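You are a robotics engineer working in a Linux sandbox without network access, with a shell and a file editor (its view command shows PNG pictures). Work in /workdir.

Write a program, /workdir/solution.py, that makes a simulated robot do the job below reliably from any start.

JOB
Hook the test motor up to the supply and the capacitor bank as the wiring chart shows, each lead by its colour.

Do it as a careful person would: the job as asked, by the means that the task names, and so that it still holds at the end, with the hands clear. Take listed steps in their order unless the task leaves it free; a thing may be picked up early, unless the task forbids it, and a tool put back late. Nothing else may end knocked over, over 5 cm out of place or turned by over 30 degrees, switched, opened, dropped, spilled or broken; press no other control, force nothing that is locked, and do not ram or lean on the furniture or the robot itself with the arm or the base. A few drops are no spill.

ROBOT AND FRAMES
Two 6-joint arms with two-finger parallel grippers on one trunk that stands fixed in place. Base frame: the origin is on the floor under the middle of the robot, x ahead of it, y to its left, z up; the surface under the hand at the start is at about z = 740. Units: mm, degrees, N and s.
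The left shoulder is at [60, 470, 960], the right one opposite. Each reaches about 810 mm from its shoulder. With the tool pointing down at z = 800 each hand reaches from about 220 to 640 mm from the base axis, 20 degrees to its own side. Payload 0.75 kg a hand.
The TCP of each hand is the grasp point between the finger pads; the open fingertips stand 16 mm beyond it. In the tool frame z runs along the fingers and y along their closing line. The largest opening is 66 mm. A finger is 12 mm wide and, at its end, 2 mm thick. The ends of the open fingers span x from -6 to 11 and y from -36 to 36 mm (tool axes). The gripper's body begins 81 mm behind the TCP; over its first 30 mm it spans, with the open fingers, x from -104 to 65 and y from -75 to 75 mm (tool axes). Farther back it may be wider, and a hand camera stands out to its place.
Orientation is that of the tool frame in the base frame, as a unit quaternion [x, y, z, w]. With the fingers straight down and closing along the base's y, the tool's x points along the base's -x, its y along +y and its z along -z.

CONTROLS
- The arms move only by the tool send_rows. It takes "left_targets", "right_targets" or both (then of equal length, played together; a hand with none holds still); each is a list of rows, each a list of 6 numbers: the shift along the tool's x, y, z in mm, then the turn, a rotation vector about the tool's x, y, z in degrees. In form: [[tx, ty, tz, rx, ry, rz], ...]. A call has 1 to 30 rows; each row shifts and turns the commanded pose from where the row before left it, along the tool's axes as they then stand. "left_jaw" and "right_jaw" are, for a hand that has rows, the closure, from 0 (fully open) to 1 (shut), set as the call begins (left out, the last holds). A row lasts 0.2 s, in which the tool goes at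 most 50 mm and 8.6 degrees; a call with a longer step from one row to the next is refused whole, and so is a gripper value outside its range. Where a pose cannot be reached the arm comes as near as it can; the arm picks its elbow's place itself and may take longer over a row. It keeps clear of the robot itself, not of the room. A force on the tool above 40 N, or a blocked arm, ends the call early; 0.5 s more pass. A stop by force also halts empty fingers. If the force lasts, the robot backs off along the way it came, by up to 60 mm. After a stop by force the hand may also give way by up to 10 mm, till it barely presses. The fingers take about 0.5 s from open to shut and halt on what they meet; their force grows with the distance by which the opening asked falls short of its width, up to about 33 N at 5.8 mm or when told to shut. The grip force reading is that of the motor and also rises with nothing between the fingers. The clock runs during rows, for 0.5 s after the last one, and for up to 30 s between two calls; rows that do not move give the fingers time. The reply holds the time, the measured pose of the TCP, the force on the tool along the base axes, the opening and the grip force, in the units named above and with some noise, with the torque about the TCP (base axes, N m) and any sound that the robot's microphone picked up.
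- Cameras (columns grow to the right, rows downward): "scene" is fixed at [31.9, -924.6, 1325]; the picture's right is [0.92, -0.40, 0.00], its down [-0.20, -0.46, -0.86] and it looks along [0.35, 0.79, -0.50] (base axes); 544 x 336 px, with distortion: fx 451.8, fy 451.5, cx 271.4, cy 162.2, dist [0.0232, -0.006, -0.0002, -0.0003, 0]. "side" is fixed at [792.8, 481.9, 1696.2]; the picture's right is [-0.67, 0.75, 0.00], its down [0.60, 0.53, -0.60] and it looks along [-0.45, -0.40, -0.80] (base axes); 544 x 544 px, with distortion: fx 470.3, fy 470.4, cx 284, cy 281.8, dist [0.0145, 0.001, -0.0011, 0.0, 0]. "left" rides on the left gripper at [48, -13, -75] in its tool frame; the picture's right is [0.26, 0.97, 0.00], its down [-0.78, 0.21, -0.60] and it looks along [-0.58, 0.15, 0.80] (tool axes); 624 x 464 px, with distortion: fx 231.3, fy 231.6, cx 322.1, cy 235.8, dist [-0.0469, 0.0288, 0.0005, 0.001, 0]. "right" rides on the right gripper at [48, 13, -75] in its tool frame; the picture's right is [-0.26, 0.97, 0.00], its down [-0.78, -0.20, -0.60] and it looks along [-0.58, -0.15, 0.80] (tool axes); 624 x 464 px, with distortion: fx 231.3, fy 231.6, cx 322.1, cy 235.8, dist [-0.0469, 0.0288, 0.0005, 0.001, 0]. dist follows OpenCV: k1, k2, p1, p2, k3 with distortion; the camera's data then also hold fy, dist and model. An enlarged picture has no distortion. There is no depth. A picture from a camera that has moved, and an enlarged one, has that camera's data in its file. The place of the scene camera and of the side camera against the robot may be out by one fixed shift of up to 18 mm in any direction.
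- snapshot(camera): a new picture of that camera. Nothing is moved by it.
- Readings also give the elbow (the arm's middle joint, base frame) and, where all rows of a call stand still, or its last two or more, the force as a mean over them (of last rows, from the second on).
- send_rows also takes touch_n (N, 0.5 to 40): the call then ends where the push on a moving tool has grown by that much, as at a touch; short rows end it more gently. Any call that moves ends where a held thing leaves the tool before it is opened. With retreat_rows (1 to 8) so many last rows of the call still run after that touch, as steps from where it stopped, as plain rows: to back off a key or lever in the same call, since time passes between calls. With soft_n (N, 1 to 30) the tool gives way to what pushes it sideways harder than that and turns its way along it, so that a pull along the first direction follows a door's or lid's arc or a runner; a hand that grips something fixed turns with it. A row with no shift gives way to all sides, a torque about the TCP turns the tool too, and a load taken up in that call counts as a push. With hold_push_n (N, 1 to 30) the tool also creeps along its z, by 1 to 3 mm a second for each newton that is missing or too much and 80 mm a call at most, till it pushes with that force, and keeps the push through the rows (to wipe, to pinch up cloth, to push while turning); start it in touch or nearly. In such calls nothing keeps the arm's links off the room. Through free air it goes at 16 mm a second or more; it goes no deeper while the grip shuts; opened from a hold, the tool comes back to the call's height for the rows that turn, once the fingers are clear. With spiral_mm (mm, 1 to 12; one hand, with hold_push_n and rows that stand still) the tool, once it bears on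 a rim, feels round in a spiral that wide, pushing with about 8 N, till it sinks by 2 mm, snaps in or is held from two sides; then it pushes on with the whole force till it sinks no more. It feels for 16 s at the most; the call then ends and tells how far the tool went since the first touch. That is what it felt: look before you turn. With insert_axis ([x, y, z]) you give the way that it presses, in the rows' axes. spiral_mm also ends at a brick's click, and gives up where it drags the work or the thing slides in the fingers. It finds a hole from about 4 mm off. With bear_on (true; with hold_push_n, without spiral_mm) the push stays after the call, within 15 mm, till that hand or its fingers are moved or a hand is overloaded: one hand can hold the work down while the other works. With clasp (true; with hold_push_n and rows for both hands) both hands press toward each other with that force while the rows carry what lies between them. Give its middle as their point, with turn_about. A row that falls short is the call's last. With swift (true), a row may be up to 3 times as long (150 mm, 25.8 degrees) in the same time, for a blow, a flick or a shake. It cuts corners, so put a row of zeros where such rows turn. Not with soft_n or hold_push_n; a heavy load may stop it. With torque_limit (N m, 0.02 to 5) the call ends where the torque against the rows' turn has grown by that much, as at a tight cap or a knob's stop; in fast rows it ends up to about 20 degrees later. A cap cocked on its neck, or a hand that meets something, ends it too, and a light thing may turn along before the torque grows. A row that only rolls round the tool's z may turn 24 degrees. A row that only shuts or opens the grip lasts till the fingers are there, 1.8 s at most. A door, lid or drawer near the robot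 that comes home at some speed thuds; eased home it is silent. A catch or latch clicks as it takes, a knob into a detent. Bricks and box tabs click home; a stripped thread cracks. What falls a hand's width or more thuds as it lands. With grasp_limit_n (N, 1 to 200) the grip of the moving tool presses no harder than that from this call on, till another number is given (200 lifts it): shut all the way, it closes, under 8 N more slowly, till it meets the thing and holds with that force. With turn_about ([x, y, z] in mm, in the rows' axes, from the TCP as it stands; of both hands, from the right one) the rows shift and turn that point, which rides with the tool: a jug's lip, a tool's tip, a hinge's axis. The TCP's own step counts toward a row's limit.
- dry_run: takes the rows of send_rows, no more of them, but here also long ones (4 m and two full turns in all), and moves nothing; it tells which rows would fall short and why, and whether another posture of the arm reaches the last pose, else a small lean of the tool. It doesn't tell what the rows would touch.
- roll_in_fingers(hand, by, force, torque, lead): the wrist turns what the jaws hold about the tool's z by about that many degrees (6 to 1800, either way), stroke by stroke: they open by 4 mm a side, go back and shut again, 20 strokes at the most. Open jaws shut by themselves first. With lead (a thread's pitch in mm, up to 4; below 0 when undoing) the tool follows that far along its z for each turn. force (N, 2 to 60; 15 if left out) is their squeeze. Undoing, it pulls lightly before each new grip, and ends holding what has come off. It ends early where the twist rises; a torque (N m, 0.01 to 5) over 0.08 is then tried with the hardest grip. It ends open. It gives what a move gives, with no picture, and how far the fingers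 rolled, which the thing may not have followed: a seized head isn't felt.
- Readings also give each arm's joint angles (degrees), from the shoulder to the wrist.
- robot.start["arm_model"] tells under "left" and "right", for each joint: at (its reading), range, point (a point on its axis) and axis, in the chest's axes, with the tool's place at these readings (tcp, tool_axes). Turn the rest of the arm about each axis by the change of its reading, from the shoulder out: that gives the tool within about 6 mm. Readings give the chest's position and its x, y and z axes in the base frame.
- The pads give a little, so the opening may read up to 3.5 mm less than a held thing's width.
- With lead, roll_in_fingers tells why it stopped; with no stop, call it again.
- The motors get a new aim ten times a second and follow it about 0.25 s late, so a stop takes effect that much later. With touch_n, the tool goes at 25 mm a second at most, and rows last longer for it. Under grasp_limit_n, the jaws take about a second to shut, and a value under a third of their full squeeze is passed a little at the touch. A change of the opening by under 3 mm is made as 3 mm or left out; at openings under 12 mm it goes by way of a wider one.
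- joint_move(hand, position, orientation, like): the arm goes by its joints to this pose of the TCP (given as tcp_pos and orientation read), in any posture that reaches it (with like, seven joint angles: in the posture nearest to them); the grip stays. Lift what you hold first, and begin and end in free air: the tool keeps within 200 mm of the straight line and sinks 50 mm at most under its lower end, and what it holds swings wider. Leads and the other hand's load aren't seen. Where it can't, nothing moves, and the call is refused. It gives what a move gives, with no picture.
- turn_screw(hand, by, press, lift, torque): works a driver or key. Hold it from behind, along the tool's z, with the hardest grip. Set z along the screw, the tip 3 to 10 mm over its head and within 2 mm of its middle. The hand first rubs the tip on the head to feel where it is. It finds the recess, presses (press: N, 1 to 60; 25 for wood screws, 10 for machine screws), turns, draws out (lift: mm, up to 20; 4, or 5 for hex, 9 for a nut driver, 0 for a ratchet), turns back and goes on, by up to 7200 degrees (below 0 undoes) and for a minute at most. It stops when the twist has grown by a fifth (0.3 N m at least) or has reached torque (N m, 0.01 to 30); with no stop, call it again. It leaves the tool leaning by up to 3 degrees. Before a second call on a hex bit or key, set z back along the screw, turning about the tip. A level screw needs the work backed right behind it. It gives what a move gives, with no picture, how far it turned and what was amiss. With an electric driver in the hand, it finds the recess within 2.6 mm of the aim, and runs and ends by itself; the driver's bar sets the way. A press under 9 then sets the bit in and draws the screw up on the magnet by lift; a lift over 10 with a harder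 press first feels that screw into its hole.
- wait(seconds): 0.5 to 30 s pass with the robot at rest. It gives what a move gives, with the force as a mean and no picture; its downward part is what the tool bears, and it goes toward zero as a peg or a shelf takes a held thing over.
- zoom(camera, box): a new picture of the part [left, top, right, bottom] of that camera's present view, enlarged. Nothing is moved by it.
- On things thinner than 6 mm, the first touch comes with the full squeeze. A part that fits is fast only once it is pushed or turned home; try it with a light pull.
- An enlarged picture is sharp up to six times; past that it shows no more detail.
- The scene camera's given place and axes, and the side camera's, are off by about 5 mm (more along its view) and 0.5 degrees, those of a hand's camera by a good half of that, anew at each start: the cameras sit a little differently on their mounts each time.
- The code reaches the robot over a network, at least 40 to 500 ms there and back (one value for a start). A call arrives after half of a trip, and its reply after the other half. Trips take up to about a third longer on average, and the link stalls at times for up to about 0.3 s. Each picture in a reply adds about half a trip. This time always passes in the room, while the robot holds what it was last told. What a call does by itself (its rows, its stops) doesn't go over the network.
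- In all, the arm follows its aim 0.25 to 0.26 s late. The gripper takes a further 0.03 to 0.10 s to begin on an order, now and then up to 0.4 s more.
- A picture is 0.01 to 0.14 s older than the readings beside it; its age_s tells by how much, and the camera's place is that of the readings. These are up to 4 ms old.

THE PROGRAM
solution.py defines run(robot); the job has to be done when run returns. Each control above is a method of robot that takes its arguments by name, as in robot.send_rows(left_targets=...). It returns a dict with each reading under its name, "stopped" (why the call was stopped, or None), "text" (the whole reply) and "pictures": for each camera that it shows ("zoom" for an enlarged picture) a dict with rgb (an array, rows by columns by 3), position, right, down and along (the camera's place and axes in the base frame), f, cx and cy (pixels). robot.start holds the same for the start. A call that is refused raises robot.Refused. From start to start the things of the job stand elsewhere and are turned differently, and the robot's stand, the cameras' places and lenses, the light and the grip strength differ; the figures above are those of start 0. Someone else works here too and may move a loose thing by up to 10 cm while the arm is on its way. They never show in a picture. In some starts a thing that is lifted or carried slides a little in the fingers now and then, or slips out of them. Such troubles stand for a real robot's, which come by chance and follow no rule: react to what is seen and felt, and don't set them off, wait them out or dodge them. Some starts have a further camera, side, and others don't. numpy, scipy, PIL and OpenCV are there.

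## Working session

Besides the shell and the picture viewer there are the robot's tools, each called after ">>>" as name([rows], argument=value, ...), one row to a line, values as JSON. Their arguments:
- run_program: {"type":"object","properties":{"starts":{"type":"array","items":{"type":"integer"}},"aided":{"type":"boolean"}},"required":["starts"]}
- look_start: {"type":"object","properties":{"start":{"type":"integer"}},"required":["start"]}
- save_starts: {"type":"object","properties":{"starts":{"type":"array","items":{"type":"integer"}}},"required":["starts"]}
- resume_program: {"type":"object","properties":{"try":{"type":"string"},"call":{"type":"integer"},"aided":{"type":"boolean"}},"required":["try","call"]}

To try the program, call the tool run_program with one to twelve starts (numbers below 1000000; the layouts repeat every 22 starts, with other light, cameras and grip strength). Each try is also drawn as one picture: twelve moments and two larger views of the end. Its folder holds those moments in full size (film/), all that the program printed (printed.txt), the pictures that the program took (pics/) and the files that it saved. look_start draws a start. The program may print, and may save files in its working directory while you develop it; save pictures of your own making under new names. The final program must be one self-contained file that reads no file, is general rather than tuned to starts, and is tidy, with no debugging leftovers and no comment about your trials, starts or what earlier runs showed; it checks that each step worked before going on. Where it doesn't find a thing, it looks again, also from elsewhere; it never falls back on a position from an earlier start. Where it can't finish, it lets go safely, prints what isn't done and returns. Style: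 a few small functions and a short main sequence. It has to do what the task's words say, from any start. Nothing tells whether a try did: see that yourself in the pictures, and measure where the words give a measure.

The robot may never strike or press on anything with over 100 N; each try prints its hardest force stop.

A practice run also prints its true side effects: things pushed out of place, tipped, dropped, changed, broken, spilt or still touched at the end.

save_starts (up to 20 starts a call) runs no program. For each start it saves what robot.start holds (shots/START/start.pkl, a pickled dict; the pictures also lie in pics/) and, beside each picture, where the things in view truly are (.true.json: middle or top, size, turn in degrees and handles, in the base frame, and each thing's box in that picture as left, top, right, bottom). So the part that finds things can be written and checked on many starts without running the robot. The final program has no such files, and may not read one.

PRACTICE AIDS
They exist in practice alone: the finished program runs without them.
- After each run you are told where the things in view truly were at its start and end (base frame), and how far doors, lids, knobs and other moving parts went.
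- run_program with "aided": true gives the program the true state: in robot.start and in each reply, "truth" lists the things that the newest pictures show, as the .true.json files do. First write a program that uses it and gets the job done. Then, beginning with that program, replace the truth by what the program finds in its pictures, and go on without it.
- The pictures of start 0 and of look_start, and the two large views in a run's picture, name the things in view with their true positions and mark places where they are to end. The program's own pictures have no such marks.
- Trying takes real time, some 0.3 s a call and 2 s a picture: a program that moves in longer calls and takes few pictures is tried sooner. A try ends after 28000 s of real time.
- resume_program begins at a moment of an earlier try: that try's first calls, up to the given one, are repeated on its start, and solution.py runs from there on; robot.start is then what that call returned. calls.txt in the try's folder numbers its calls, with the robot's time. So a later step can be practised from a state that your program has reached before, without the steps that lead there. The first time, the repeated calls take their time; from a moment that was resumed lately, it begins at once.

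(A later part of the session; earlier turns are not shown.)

```bash
cd /workdir && cat src/h_search.py src/i_act.py
```

```text
SURVEYS = [(110, 330), (110, -330), (60, 500), (60, -500), (-130, 200), (-130, -200), (130, 170), (130, -170),
           (-130, 0), (-130, 420), (-130, -420), (0, 130), (0, -130)]


def send_home(bench, arm):
    if np.abs(arm.joints - home(arm)).max() > 5:
        travel(bench, arm, home(arm))


def look_at(bench, target):
    """Takes the nearer hand to where it sees a point from above, and gives that arm, if either can."""
    for arm in sorted(bench.arms.values(), key=lambda arm: -arm.side * target[1]):
        for q in viewpoints(bench, arm, target, 310, product(range(0, 360, 30), (18, 35)))[:1]:
            send_home(bench, bench.other(arm))
            travel(bench, arm, q)
            return arm


def step_aside(bench, arm, point):
    """Swings the hand about 100 mm round the shoulder, toward a point if there is room."""
    step = np.eye(6)[0] * np.degrees(100 / norm((arm.pose[:3, 3] - arm.shoulder)[:2]))
    arm.move(max((arm.joints + step, arm.joints - step), key=lambda q: min(
        bench.path_room(arm, [arm.joints, q], arm.gap, cords=40), 20) - norm((arm.forward(q) @ arm.mount)[:3, 3] - point) / 50))


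def loose_view(bench, arm, *close_up):
    """A picture without the plugs that are in their sockets."""
    view = arm.look(*close_up)
    view.hide(PLUG, [seated(bench, *item) for item in bench.filled.items()])
    return view


def crowding(view, colour, plug):
    """How much of the ground on which the fingers will come down beside a plug is taken by other leads."""
    ground = view.cover([place(plug, block((0,), (-20, 20), (-18, 22)))]) * (1 - view.cover([place(plug, 1.3 * BODY)]))
    others = np.max([view.likeness(other) for other in CHART if other != colour], axis=0)
    return (others * ground).sum() / (ground.sum() + 1)


def survey(bench, arm, colour, target):
    """The loose plugs of a colour that show from where the hand is, each with how crowded it lies."""
    plugs, sightings, floors = [], [], bench.table + np.arange(0, 73, 8)
    view = loose_view(bench, arm)
    spots = [pose[:3, 3] for _, pose in spot_lying([view], colour, target, 280, floors[:1]) if bench.within(pose[:3, 3])]
    for spot in spots[:5]:
        view = loose_view(bench, arm, spot, 110)
        if len(sightings) < 3 and spot_lying([view], colour, spot, 45, floors[:1]):
            sightings.append((spot, view))
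    if sightings:
        step_aside(bench, arm, sightings[0][0])
    for spot, first in sightings:
        raised = spot + (first.camera[:3, 3] - spot) * 0.08
        views = [first, loose_view(bench, arm, raised, 130)]
        for score, guess in spot_lying(views, colour, raised, 65, floors)[:6]:
            if all(norm((guess - plug)[:2, 3]) > 16 for plug, _ in plugs):
                plug = measure_lying(views, colour, score, guess)
                if plug is not None and bench.within(plug[:3, 3]) and bench.floor(plug[:3, 3]) < plug[2, 3] + 5:
                    height = plug[2, 3] - bench.floor(plug[:3, 3]) - 7
                    plugs.append((shift(-height * UP * (height < 7)) @ plug, crowding(first, colour, plug)))
    log(' plugs', [(place(inv(bench.panel), p[:3, 3]).round(), round(azimuth(p[:, 2])), round(np.degrees(np.arcsin(p[2, 2]))), round(c, 2)) for p, c in plugs])
    return plugs


def find_lead(bench, colour, near, whim):
    """Looks round the bench, beginning at a point, for a way to take a lead; whim varies the choice."""
    targets = [place(bench.panel, (x, y, -BOX_HEIGHT)) for x, y in SURVEYS]
    targets = [near] + [target for target in targets[:2] if norm(target - near) > 80] + targets[2:]
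    ways = []
    for k, target in enumerate(targets):
        arm = look_at(bench, target)
        plugs = [] if arm is None else survey(bench, arm, colour, target)
        for plug, _ in plugs:
            bench.note_free(plug[:3, 3])
        for plug, crowded in plugs:
            ways += [(way.score - 80 * crowded, way) for way in taking_ways(bench, levelled(plug))]
        if ways and max(score for score, _ in ways) > -40 - 5 * k:
            break
    if not ways:
        raise Setback("no plug is in sight and within reach")
    return max(ways, key=lambda item: item[0] + whim * RANDOM.normal())[1]


def touch_down(arm, pose):
    """Lowers the hand to a pose, and on till the fingertips rest lightly on what is under them."""
    for depth in (1.5, 4, 6):
        goal = arm.toward(shift(-depth * UP) @ pose)
        drive({arm: arm.commands([goal])}, speed=30)
        if arm.pose[2, 3] > pose[2, 3] - depth + 1.5:
            break
    log('  down', untwist(inv(pose) @ arm.pose), (arm.pose - pose)[2, 3], arm.force)
    drive({arm: [arm.joints - SAG + np.sign(goal - arm.joints) * SLACK]}, speed=30)


def close_on(arm, grip):
    """Shuts the fingers; tells whether they have a plug by two of its faces, and nothing else."""
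    arm.grip(0)
    log('  gap', arm.gap)
    if not 10.5 < arm.gap < 13.5:
        return False
    arm.held = arm.meant = inv(grip)
    return True


def measure_held(arm, colour):
    """Sees where the plug is between the fingers; tells whether it showed well."""
    if not 10 < arm.gap < 14:
        raise Setback(f"the plug has slipped, the fingers are {arm.gap} mm apart")
    view = arm.look(place(arm.pose @ arm.held, (0, 0, 4)), 64)
    if colour != "black":
        view.hidden[:] = 0
    edge, meant = plug_edge("bluish" if colour == "blue" else colour), view.hand @ arm.meant
    fits = [fit_shape([view], PLUG, meant, (2.5, 1.5, 4, 1.5, 5, 1.5), edge, (3, 1.5, 0.8, 0.5, 0.3),
                      view.hand @ arm.held @ shift(x, 0, z)) for x, z in product((0, -4, 4), (0, -5, 5))]
    pose, shares = max(fits, key=lambda fit: fit[1] @ (1, 0.6, 0.5))
    log('  held', view.n, untwist(inv(meant) @ pose), shares, arm.gap)
    if shares @ (1, 0.6, 0.5) < 0.7:
        return False
    arm.held = inv(view.hand) @ pose
    return True


def let_go(arm, gap=25):
    """Opens the fingers a little and draws them back along their length."""
    arm.grip(gap)
    arm.move(*(arm.toward(arm.pose @ shift(0, 0, -way)) for way in (20, 45, 70, 95)), speed=80)


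def hover(hand, height):
    """A hand's pose raised within the plane between its fingers."""
    way = UP - hand[2, 1] * hand[:3, 1]
    return shift(height * way / way[2]) @ hand


def pick(bench, colour, way):
    """Takes a lying plug, looking again on the way down, and lifts it a little."""
    arm, plug, grip = way.arm, way.plug, hand_on_plug(*way.grip)
    send_home(bench, bench.other(arm))
    arm.grip(OPENING)
    travel(bench, arm, arm.toward(hover(plug @ grip, 40), way.posture))
    arm.settle(hover(plug @ grip, 40), within=3, tries=1)
    for width, height in ((90, 14), (64, 6)):
        views = [loose_view(bench, arm, plug[:3, 3], width)]
        spots = spot_lying(views, colour, plug[:3, 3], 40, [plug[2, 3] - 6.5])
        spots = [s for s in spots if norm((s[1] - plug)[:3, 3]) < 12 and s[1][:3, 2] @ plug[:3, 2] > 0.7]
        score, middle = (spots[0][0], spots[0][1][:3, 3]) if spots else (0.7, plug[:3, 3])
        seen = measure_lying(views, colour, score, frame(plug[:3, :3], middle), (1.5, 3, 3, 6, 4, 8))
        log('  hover', views[0].n, None if seen is None else untwist(inv(way.plug) @ seen))
        if seen is None:
            raise Setback("the plug is not where it was")
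        plug = levelled(seen)
        arm.settle(hover(plug @ grip, height), within=height / 4)
    touch_down(arm, plug @ grip)
    for _ in range(2):
        if close_on(arm, hand_on_plug(way.grip[0])):
            arm.move(arm.displaced(arm.joints, 45 * UP), speed=80)
            arm.firm = way.grip[0] >= 28 and measure_held(arm, colour)
            return
        arm.grip(OPENING)
        arm.move(arm.displaced(arm.joints, 4.5 * UP), speed=30)
    raise Setback("the fingers did not close on the plug alone")


def roll_over(arm, position, posture):
    """Rolls the hand as it is to be in a posture, with the fingers down so that the cord stays clear of the gripper."""
    arm.move(*straight_path(arm, upright(arm, arm.joints, position)), upright(arm, posture, position), speed=150)
    side_view('rolled')


def lift_clear(bench, arm):
    """Lifts a lead by its plug till it hangs free, circling once so that it sheds any lead that lay on it."""
    top, spot = raised_posture(bench, arm), np.r_[arm.pose[:2, 3] - (50, 0), bench.table + HANG + 65]
    roll_over(arm, spot - 230 * UP, top)
    circle = [arm.displaced(top, spot + point - arm.forward(top)[:3, 3]) for point in [0, *ring(60, 0, 8) * (-1, 1, 1), 0]]
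    arm.move(*straight_path(arm, circle[0]), speed=130)
    side_view('lifted')
    arm.move(*circle[1:], arm.displaced(circle[0], 110 * UP), speed=200)
    side_view('circled')


def catch(arm, colour, position):
    """Takes a plug that hangs about at a position, after looking at it from three places."""
    plug, views = hanging(arm, position), []
    arm.move(arm.toward(plug @ shift(55, 0, -50) @ CATCH), speed=80)
    for width, doubt, offset in ((170, (10, 18, 3), (55, -35 * arm.side, -40)), (110, (12, 4, 4), (32, 0, -32)),
                                 (80, (3, 2, 2), (14, 0, -12))):
        views.append(arm.look(plug[:3, 3], width))
        seen, quality = measure_hanging(views, colour, plug, doubt)
        if quality < 1.1:
            raise Setback("the hanging plug is not in sight")
        plug = hanging(arm, seen[:3, 3])
        arm.move(arm.toward(plug @ shift(offset) @ CATCH), speed=80)
    plug = plug @ turn("z", np.clip(untwist(inv(plug) @ seen)[5], -30, 30) / 2)
    arm.settle(plug @ CATCH, within=1.2, speed=50, tries=3)
    log('  catch', untwist(inv(plug @ CATCH) @ arm.pose), arm.joints)
    if not close_on(arm, CATCH):
        let_go(arm, 36)
        raise Setback("the fingers did not close on the hanging plug")
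    arm.firm = True


def change_places(bench, giver, taker):
    """Raises the plug that one hand holds while the other brings its plug down under it and lets it hang."""
    aside = facing_posture(taker, meeting_place(bench, taker, (30, 230, 70)))
    middle = giver.displaced(giver.joints, meeting_place(bench, giver, (0, -80, 30)) - giver.pose[:3, 3])
    move({giver: straight_path(giver, middle), taker: straight_path(taker, aside)}, 150)
    top, under = raised_posture(bench, giver), facing_posture(taker, meeting_place(bench, giver, 12 * UP))
    roll_over(giver, meeting_place(bench, giver, (20, -60, 240)), top)
    move({giver: straight_path(giver, top), taker: straight_path(taker, under)}, 120)
    side_view('changed')
    let_go(taker, 36)


def hand_over(bench, colour, giver):
    """Raises a lead by the plug that one hand holds, has the other take the lower plug afresh, and comes down again."""
    taker = bench.other(giver)
    if taker.held is not None:
        change_places(bench, giver, taker)
    else:
        if giver.pose[2, 3] < bench.table + HANG:
            lift_clear(bench, giver)
        taker.grip(36)
        travel(bench, taker, facing_posture(taker, meeting_place(bench, giver, (0, -70, 50))))
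        giver.move(*straight_path(giver, raised_posture(bench, giver)), speed=150)
    giver.read(giver.robot.wait(seconds=7))
    if giver.gap < 2:
        raise Setback("the lead has slipped out of the fingers")
    catch(taker, colour, (giver.pose @ giver.held)[:3, 3] - HANG * UP)
    aside = giver.postures(shift(meeting_place(bench, giver, (110, 240, 70))) @ hand_pose(180, -45))[0]
    roll_over(giver, meeting_place(bench, giver, (60, 190, 220)), aside)
    giver.move(*straight_path(giver, aside), speed=150)
    side_view('aside')


def can_plug(bench, arm, socket):
    return arm.firm and plugging_way(bench, arm, socket, arm.held)[0] > -35


def waiting_posture(bench, arm, other_socket):
    """Where a hand keeps its plug while the other works at its socket: aside and behind, with the cord slack."""
    return arm.displaced(arm.joints, place(bench.panel, SOCKETS[other_socket] + (50, 280 * arm.side, 130)) - arm.pose[:3, 3])


def carry_over(bench, arm, socket):
    """Brings a held plug over its socket, so that the slack of its cord falls to the rear; gives its yaw."""
    other = bench.other(arm)
    score, q, yaw = plugging_way(bench, arm, socket, arm.held)
    log('  carry', socket, arm.joints, q, yaw, score)
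    if other.held is None:
        hand = arm.forward(q)
        behind = shift(hand[:3, 3] + (45, 0, 110)) @ turn("y", 25) @ frame(hand[:3, :3])
        arm.move(*straight_path(arm, arm.toward(behind, q)), arm.displaced(q, 65 * UP), speed=120)
    else:
        move({arm: straight_path(arm, arm.displaced(q, 100 * UP)),
              other: straight_path(other, waiting_posture(bench, other, socket))}, 150)
    side_view('carried')
    return yaw


def sight_socket(bench, arm, socket, yaw):
    """A plug's pose in a socket as the hand's camera has it from close by."""
    view = loose_view(bench, arm)
    if arm.held is not None:
        view.hide(PLUG, [view.hand @ arm.held])
    panel, shares = fit_shape([view], SOCKET_RINGS, bench.panel, (2, 2, 2, 0.7, 0.7, 0.7), dark_edge, (2.5, 1.5, 0.7))
    goal = panel @ inv(bench.panel) @ seated(bench, socket, yaw)
    log('  aim', view.n, (goal - seated(bench, socket, yaw))[:3, 3], untwist(inv(bench.panel) @ panel)[3:], (shares > 0.6).sum(), shares[list(SOCKETS).index(socket)])
    return goal


def aim_at(bench, arm, colour, socket, yaw, offset):
    """Brings the pin just over the mouth of its socket, or an offset (mm) toward the camera; gives the plug's pose when home."""
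    goal, seen = seated(bench, socket, yaw), False
    for height in (24, 9):
        arm.settle(goal @ shift(0, 0, 14 - height), arm.held @ shift(0, 0, 28), within=height / 5, tries=3)
        seen |= measure_held(arm, colour)
        goal = sight_socket(bench, arm, socket, yaw)
    if not seen:
        arm.firm = False
        raise Setback("the plug does not show between the fingers")
    arm.settle(goal @ shift(offset, 0, 11), arm.held @ shift(0, 0, 28), within=1.0, speed=30, tries=3)
    return goal


def depth_in(arm, goal):
    """How far the pin is in its socket: 14 mm when the plug is home."""
    return 14 + (inv(goal) @ arm.pose @ arm.held)[2, 3]


def press_home(arm, goal):
    """Feels the pin into the socket and pushes straight down till it snaps in; tells whether it did."""
    arm.heard, point, aim = "", arm.held @ shift(0, 0, 22), arm.pose @ arm.held
    log('  over', untwist(inv(goal @ shift(0, 0, 14)) @ arm.pose @ arm.held @ shift(0, 0, 28)), arm.reply['clock'])
    try:
        send({arm: np.zeros((3, 6))}, hold_push_n=9, spiral_mm=8, insert_axis=(-arm.pose[2, :3]).tolist())
    except Setback:
        pass
    log('  felt', untwist(inv(goal @ shift(0, 0, 14)) @ arm.pose @ arm.held @ shift(0, 0, 28)), arm.force, arm.reply['clock'], arm.heard)
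    if depth_in(arm, goal) < 4:
        return False
    for force in (14, 20, 25, 29, 32, 34, 35.5, 36.5):
        if "snap" in arm.heard:
            break
        arm.bear(-force * UP, aim, point)
        log('  press', force, untwist(inv(goal @ shift(0, 0, 14)) @ arm.pose @ arm.held @ shift(0, 0, 28)), arm.force, arm.heard)
    for force in (8, 2, 0):
        arm.bear(-force * UP, aim, point)
    log('  unload', untwist(inv(goal @ shift(0, 0, 14)) @ arm.pose @ arm.held @ shift(0, 0, 28)), arm.force)
    return "snap" in arm.heard


def plug_in(bench, arm, colour, socket):
    """Seats the plug that an arm holds, and takes the hand away."""
    yaw = carry_over(bench, arm, socket)
    for offset in (-1.4, -3.6, 0.8, -1.4):  # the picture tells least about the pin's distance from the camera
        if press_home(arm, aim_at(bench, arm, colour, socket, yaw, offset)):
            bench.filled[socket] = yaw
            log(' seated', socket)
            let_go(arm)
            side_view('released')
            send_home(bench, arm)
            return
        arm.move(arm.displaced(arm.joints, 25 * UP), speed=40)
    arm.firm = False
    raise Setback("the plug does not go in")


def unplug(bench, arm, socket):
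    """Draws a plug out of its socket again."""
    del bench.filled[socket]
    _, q, yaw = plugging_way(bench, arm, socket, inv(CATCH))
    bench.filled[socket] = yaw
    arm.grip(26)
    travel(bench, arm, arm.toward(arm.forward(q) @ shift(0, 0, -60), q))
    plug = sight_socket(bench, arm, socket, yaw)
    for way in (22, 0):
        arm.settle(plug @ CATCH @ shift(0, 0, -way), within=1.5, speed=50, tries=3)
    arm.grip(0)
    arm.held = arm.meant = inv(CATCH)
    aim = arm.pose @ arm.held
    for force in (8, 14, 18, 21, 24, 27, 30, 33, 36):
        if depth_in(arm, plug) > 0:
            arm.bear(force * UP, aim, arm.held)
            log('  pull', force, depth_in(arm, plug), arm.force, arm.gap, arm.heard)
    if depth_in(arm, plug) > 0 or arm.gap < 10:
        let_go(arm)
        raise Setback("the plug does not come out")
    del bench.filled[socket]
    arm.move(arm.displaced(arm.joints, 60 * UP), speed=80)
    arm.firm = arm.gap < 13.5
```

```bash
cd /workdir && cat src/j_main.py exp/hook.py mk.sh
```

```text
CHART = {"red": ("230 V", "U1"), "blue": ("N", "U2"), "white": ("TEMP", "TH"), "black": ("COM", "Z1"),
         "green": ("EARTH", "PE"), "yellow": ("20 uF", "Z2")}


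def recover(bench):
    """After a setback: backs low hands off, and notes which hand has lost its plug."""
    for arm in bench.arms.values():
        try:
            if arm.pose[2, 3] < bench.table + 150:
                arm.move(arm.displaced(arm.joints, 30 * UP), speed=60)
        except Setback as setback:
            log(' setback in recovery', setback)
        arm.read(arm.robot.wait(seconds=0.5))
        if arm.gap < 2:
            arm.grip(OPENING)


def advance(bench, colour, setbacks):
    """Takes the next step toward having both plugs of a lead in their sockets."""
    sockets = share_out(bench, CHART[colour])
    waiting = [arm for arm, socket in sockets.items() if socket not in bench.filled]
    holding = [arm for arm in waiting if arm.held is not None]
    ready = [arm for arm in holding if can_plug(bench, arm, sockets[arm])]
    if ready == waiting:
        plug_in(bench, ready[0], colour, sockets[ready[0]])
    elif len(waiting) == 1:
        other = bench.other(waiting[0])
        for arm in holding:
            arm.move(*straight_path(arm, waiting_posture(bench, arm, sockets[other])), speed=120)
        if not holding:
            send_home(bench, waiting[0])
        unplug(bench, other, sockets[other])
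    elif holding:
        hand_over(bench, colour, (ready or sorted(holding, key=lambda arm: arm.pose[2, 3]))[0])
    else:
        side = np.sign(SOCKETS[CHART[colour][0]][1])
        way = find_lead(bench, colour, bench.last_seen.get(colour, place(bench.panel, (110, 330 * side, -BOX_HEIGHT))), 3 * setbacks)
        log(' plan', way.score, way.arm.name, way.grip, way.posture)
        bench.last_seen[colour] = way.plug[:3, 3]
        pick(bench, colour, way)


def connect(bench, colour):
    """Gets both plugs of a lead into their sockets, or gives up after some setbacks."""
    setbacks = 0
    for _ in range(24):
        if all(socket in bench.filled for socket in CHART[colour]) or setbacks >= GIVE_UP:
            break
        checkpoint(colour)
        try:
            advance(bench, colour, setbacks)
        except Setback as setback:
            log(' setback', setback)
            overview('setback')
            setbacks += 1
            recover(bench)
    overview(colour)
    for arm in bench.arms.values():
        if arm.held is not None:
            put_down(bench, arm)


def put_down(bench, arm):
    """Lays a held plug on the bench at the arm's own side."""
    spot = place(bench.panel, (-60, 330 * arm.side, 0))
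    down = upright(arm, arm.joints, np.r_[spot[:2], bench.table + 30])
    try:
        arm.move(*straight_path(arm, arm.displaced(down, 130 * UP)), down, speed=100)
    finally:
        let_go(arm, 40)


GIVE_UP = 4


def run(robot):
    bench = Bench({name: Arm(robot, name) for name in ("left", "right")})
    try:
        get_bearings(bench)
        log(untwist(bench.panel), *[a.errors for a in bench.arms.values()])
        order = wiring_order(bench, CHART)
        log(order)
        for colour in order:
            connect(bench, colour)
        for arm in bench.arms.values():
            send_home(bench, arm)
    except Setback as setback:
        print("Stopped:", setback)
    for colour, sockets in CHART.items():
        for socket in sockets:
            if socket not in bench.filled:
                print(f"Not done: the {colour} lead is not plugged into {socket}.")

# ---- dev hooks
import pickle,sys,os,time
np.set_printoptions(precision=1,suppress=True,linewidth=200)
_log=open('log.txt','w',buffering=1); _views=[]; _state={'calls':0,'bench':None,'robot':None}
def log(*a): print(*[round(float(x),2) if isinstance(x,(float,np.floating)) else x for x in a],file=_log)
_look=Arm.look
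def _look2(self,*a,**k):
    v=_look(self,*a,**k); os.makedirs('views',exist_ok=True); v.n=len(_views); b=_state['bench']; f=sys._getframe(1)
    pic=dict(v.picture); pic['rgb']=cv2.imencode('.png',pic['rgb'])[1]
    pickle.dump(dict(pic=pic,camera=v.camera,hand=v.hand,gap=v.gap,tint=v.tint,arm=self.name,q=self.joints,cmd=self.command,mount=self.mount,clock=self.reply['clock'],args=a,
        panel=b and b.panel,filled=b and dict(b.filled),caller=f.f_code.co_name,loc={k:x for k,x in f.f_locals.items() if isinstance(x,(str,np.ndarray,int,float))}),open('views/%03d.pkl'%v.n,'wb')); _views.append(1)
    return v
Arm.look=_look2
class _Count:
    def __init__(s,r): s.r=r; s.start=r.start; s.Refused=r.Refused
    def __getattr__(s,n):
        f=getattr(s.r,n)
        def g(**k):
            _state['calls']+=1; r=f(**k)
            if r.get('stopped'): log('  !! stopped',n,r['stopped'].split('):')[-1][:60],sys._getframe(3).f_code.co_name)
            for l in r.get('text','').splitlines():
                if not l.startswith(('left','right','chest','clock','scene','side','zoom','force stops','stopped','heard')) and 'stops so far' not in l and l.strip() and n not in('snapshot','zoom'): log('  ..',l[:200])
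            return r
        return g
_ainit=Arm.__init__
def _ainit2(self,robot,name):
    if _state['robot'] is None: _state['robot']=_Count(robot)
    _ainit(self,_state['robot'],name)
Arm.__init__=_ainit2
_binit=Bench.__init__
def _binit2(self,*a): _binit(self,*a); _state['bench']=self
Bench.__init__=_binit2
def checkpoint(tag):
    b=_state['bench']; r=_state['robot'].wait(seconds=0.5); log('CHECKPOINT',tag,'call',_state['calls'],'clock',r['clock'],'view',len(_views))
    pickle.dump((_state['calls'],{k:v for k,v in b.__dict__.items() if k!='arms'},{n:{k:v for k,v in a.__dict__.items() if k!='robot'} for n,a in b.arms.items()}),open('cp_%d.pkl'%_state['calls'],'wb'))
def restore(robot,path):
    _state['calls'],B,A=pickle.load(open(path,'rb')); _state['robot']=_Count(robot); arms={}
    for n,d in A.items(): a=arms[n]=Arm.__new__(Arm); a.__dict__.update(d); a.robot=_state['robot']
    b=Bench(arms); b.__dict__.update(B); return b
def overview(tag=''):
    r=_state['robot']; b=_state['bench']; cam='side' if 'side' in r.start.get('pictures',{}) else 'scene'
    p=r.start['pictures'].get(cam)
    if p is None: return
    v=View(p); c=v.project(place(b.panel,(0,0,0))); h=v.pixels_per_mm(b.panel[:3,3])*330
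    im=r.zoom(camera=cam,box=[int(max(c[0]-h,0)),int(max(c[1]-h*.85,0)),int(min(c[0]+h,v.size[0])),int(min(c[1]+h*.75,v.size[1]))])['pictures']['zoom']['rgb']
    os.makedirs('over',exist_ok=True); cv2.imwrite('over/%04d_%s.jpg'%(_state['calls'],tag.replace(' ','')),im[...,::-1])
def side_view(tag):
    r=_state['robot']; cam='side' if 'side' in r.start.get('pictures',{}) or 'side' in _state.get('cams',()) else 'scene'
    os.makedirs('over',exist_ok=True); im=r.snapshot(camera=cam)['pictures'][cam]['rgb']; cv2.imwrite('over/%04d_%s.jpg'%(_state['calls'],tag),im[...,::-1])
#!/bin/bash
cd /workdir; cat src/[a-y]_*.py exp/hook.py "$@" > solution.py; python3 -m py_compile solution.py
```

```bash
cd /workdir && ls && ls runs | tail -12 && cat mock.py && cat brief.sh ins.sh && cat t47.py t49.py dev.py
```

```text
U2.pkl
__pycache__
brief.sh
cal.pkl
col.py
dev.py
exp
fing.py
geo.py
ins.sh
lay.py
mk.sh
mock.py
mont.py
obs.pkl
ortho.py
ov.py
pics
plugs.pkl
runs
shots
show.py
solution.py
src
src_015
src_016
src_020
src_021
src_old
start0
t1.py
t10.py
t11.py
t12.py
t13.py
t14.py
t15.py
t16.py
t17.py
t18.py
t19.py
t2.py
t20.py
t21.py
t22.py
t23.py
t24.py
t25.py
t26.py
t27.py
t28.py
t29.py
t3.py
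t30.py
t31.py
t32.py
t33.py
t34.py
t35.py
t36.py
t37.py
t38.py
t39.py
t4.py
t40.py
t41.py
t42.py
t43.py
t44.py
t45.py
t46.py
t47.py
t48.py
t49.py
t5.py
t6.py
t7.py
t8.py
t9.py
tips.pkl
v
016_start35
017_start22
018_start22
019_start22
020_start44
020_start47
020_start50
020_start55
021_start26
021_start28
021_start33
021_start66
"""kinematic stand-in: python3 mock.py [start]; runs solution.py in /tmp/mock"""
import pickle,runpy,os,sys,numpy as np
from scipy.spatial.transform import Rotation
st=sys.argv[1] if len(sys.argv)>1 else '0'
os.makedirs('/tmp/mock',exist_ok=True); os.chdir('/tmp/mock')
S=runpy.run_path('/workdir/solution.py')
class Rb:
    class Refused(Exception): pass
    def __init__(s):
        s.start=pickle.load(open(f'/workdir/shots/{st}/start.pkl','rb')); s.arms={n:S['Arm'].__new__(S['Arm']) for n in('left','right')}; [S['_ainit'](a,s,n) for n,a in s.arms.items()]; s.r={k:v for k,v in s.start.items() if k!='pictures'}; s.n=0
    def rep(s):
        s.n+=1
        for n,a in s.arms.items():
            q=a.command+S['SAG']; T=a.chain(q); a.joints=q
            s.r.update({n+'_tcp_pos':T[:3,3].tolist(),n+'_orientation':Rotation.from_matrix(T[:3,:3]).as_quat().tolist(),n+'_joint angles':np.insert(q,2,0).tolist(),n+'_finger_gap':a.gap,n+'_mean force':[0,0,0]})
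        return dict(s.r,stopped=None,text="")
    def send_rows(s,**k):
        for n,a in s.arms.items():
            if n+'_jaw' in k: a.gap=max(66*(1-k[n+'_jaw']),11.9)
            R=k.get(n+'_targets',[]); assert len(R)<=30
            for r in R:
                assert np.linalg.norm(r[:3])<=50 and np.linalg.norm(r[3:])<=8.6,r
                a.command=a.toward(a.chain(a.command)@S['twist'](r),a.command)
        return s.rep()
    def wait(s,seconds): return s.rep()
    def joint_move(s,hand,position,orientation,like):
        s.arms[hand].command=np.delete(like,2); return s.rep()
    def snapshot(s,camera):
        p=dict(s.start['pictures'][camera])
        if camera in s.arms:
            c=s.arms[camera].pose@s.arms[camera].mount; p.update(position=c[:3,3],right=c[:3,0],down=c[:3,1],along=c[:3,2])
        return dict(pictures={camera:p})
    def zoom(s,camera,box): return dict(pictures={'zoom':s.snapshot(camera)['pictures'][camera]})
    def wait(s,seconds): return s.rep()
G=S['run'].__globals__; U2=pickle.load(open('/workdir/U2.pkl','rb')); PL=pickle.load(open('/workdir/plugs.pkl','rb'))[int(st)%22]
def gb(b):
    b.panel=G['shift'](*U2[int(st)%22][:2],788)
    for a in b.arms.values(): a.tint=np.zeros(3); a.swing(G['home'](a))
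G['get_bearings']=gb
G['spot_lying']=lambda v,c,m,r,f:[(1.4,p) for k,p in PL if k==c and np.abs(p[:2,3]-m[:2]).max()<r]
G['measure_lying']=lambda v,c,s,g,*a:g
G['overview']=G['side_view']=lambda t='':None
G['fit_shape']=lambda v,parts,g,*a,**k:(g,np.ones(len(parts)))
G['measure_hanging']=lambda v,c,g,d:(g,2.0)
G['depth_in']=lambda a,g:8 if 'pull' not in a.heard else -1
_b=G['Arm'].bear
def bear(s,f,*a): r=_b(s,f*0.02,*a); s.heard='snap'+' pull'*int(f[2]>0); return r
G['Arm'].bear=bear
r=Rb(); S['run'](r); print('mock done',r.n)
#!/bin/bash
grep -v "^  over\|^  enter\|^  press\|^  unload\|^  aim\|^  down\|^  sight\|^    lying\|^  \.\.\|^  carry\|^  held\|^    hanging\|^  felt\|^  gap\|^  pull\|^  hover [0-9]* \[" /workdir/runs/${1/_/_start}/log.txt | sed 's/array//g; s/  */ /g; s/\[ /[/g; s/\. /  /g; s/\.,/,/g; s/\.\]/]/g; s/CHECKPOINT/CP/; s/(the readings.*//; s/the force on the tool passed its limit/force/' | cut -c1-150
#!/bin/bash
# ins.sh RUN_START from_call to_call
awk -v a=$2 -v b=$3 '/^CHECKPOINT/{c=$(NF-4)} c>=a&&c<b' /workdir/runs/${1/_/_start}/log.txt | grep -v "^  \.\.\|hanging\|lying\|!! stopped send_rows it sank" | sed 's/  */ /g; s/\[ /[/g; s/\. / /g; s/\.\]/]/g; s/heard://g' | cut -c1-130
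from dev import *
log=lambda *a:None
def held_fit(view,colour,meant):
    if colour != "black": view.hidden[:] = 0
    edge=plug_edge("bluish" if colour == "blue" else colour); out=[]
    for tilt in (0,14,28,44,-14):
        g=view.hand@meant@shift(0,0,-3)@turn('y',tilt)@shift(0,0,3)
        fits=[fit_shape([view], PLUG, g, (2.5, 1.5, 4, 1.5, 6, 1.5), edge, (3, 1.5, 0.8, 0.5, 0.3),g@shift(x,0,z)) for x,z in ((0,0),(0,-5),(0,5),(4,0),(-4,0))]
        out.append(max(fits,key=lambda f:f[1]@(1,.6,.5)))
    return out
if __name__=='__main__':
  ims=[]
  for a in sys.argv[1:]:
    if '_' in a: run=a.replace('_','_start'); continue
    v=loadv(run,int(a)); c=v.d['loc']['colour']; t=time.time(); F=held_fit(v,c,inv(CATCH)); sc=[f[1]@(1,.6,.5) for f in F]; p=F[np.argmax(sc)][0]
    u=untwist(inv(v.hand@inv(CATCH))@p); print(run[9:],a,np.array(sc),u[[0,2,4]].round(1),round(time.time()-t,1))
    im=draw(v,PLUG,p); cv2.putText(im,f'{run[9:]}:{a} {u[4]:.0f}',(5,25),0,0.9,(0,255,0),2); ims.append(cv2.resize(im[:,120:504],(256,309),interpolation=cv2.INTER_AREA))
  cv2.imwrite('v/a.png',mont(ims,5))
from dev import *
log=lambda *a:None
sets={'black':[('26',[51]),('26',[52,53]),('26',[54,55]),('26',[56]),('28',[127,128]),('28',[129,130,131]),('33',[187,188,189]),('66',[50]),('66',[52,53,54])],
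'white':[('26',[89]),('26',[89,90,91]),('26',[96,97,98]),('28',[153]),('28',[153,154,155]),('33',[229]),('33',[229,230,231]),('66',[92,93,94]),('66',[111,112,113])]}
ims=[]
for c,tones in (('black',('colourless','dark')),('white',('colourless','white'))):
  for tone in tones:
    for s,ns in sets[c]:
        vs=[loadv('021_start'+s,n) for n in ns]; g=vs[0].d['loc']['plug']
        rough,score=spot_hanging(vs,tone,g,(12,20,20,8,8))
        edge=plug_edge('black' if tone=='dark' else tone)
        fits=[fit_shape(vs,PLUG,rough@turn('z',y),(3,3,3,5,5,15),edge,(3,1.8,1,.5,.3)) for y in(0,-30,30)]
        p,sh=max(fits,key=lambda f:f[1]@(1,.2,.3)); v=vs[-1]
        im=crop(v,draw(v,PLUG,p),p[:3,3],42,140); cv2.putText(im,'%.2f %.2f'%(score,score+sh@(.6,.15,.25)),(1,12),0,.45,(0,255,0),1); ims.append(im)
cv2.imwrite('v/a.png',mont(ims,9))
import glob,pickle,json,time,sys
exec(''.join(open(f).read() for f in sorted(glob.glob('/workdir/src/[a-y]_*.py'))))
from mont import mont
log=print
np.set_printoptions(precision=2,suppress=True,linewidth=200)
def draw(view,parts,pose,im=None,col=(255,0,255)):
    im=view.picture['rgb'][...,::-1].copy() if im is None else im
    for part in parts:
        h=cv2.convexHull((view.project(place(pose,part))*16).clip(-1e6,1e6).astype(np.int32)); cv2.polylines(im,[h],True,col,1,cv2.LINE_AA,4)
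    return im
def crop(view,im,point,mm=40,out=260):
    u=view.project(np.array(point)); s=out/(2*mm*view.pixels_per_mm(np.array(point)))
    return cv2.warpAffine(im,np.array([[s,0,out/2-s*u[0]],[0,s,out/2-s*u[1]]]),(out,out))
def loadv(run,n):
    d=pickle.load(open(f'/workdir/runs/{run}/views/{n:03d}.pkl','rb')); d['pic']['rgb']=d['pic']['rgb'] if d['pic']['rgb'].ndim==3 else cv2.imdecode(d['pic']['rgb'],1); v=View(d['pic'],d['camera'],d['hand'],d['gap'],d['tint']); v.d=d; v.n=n; return v
def rpics(run,pat='*'): return [cv2.imread(f) for f in sorted(glob.glob(f'/workdir/runs/{run}/pics/{pat}.png')) if '/000_' not in f]
```

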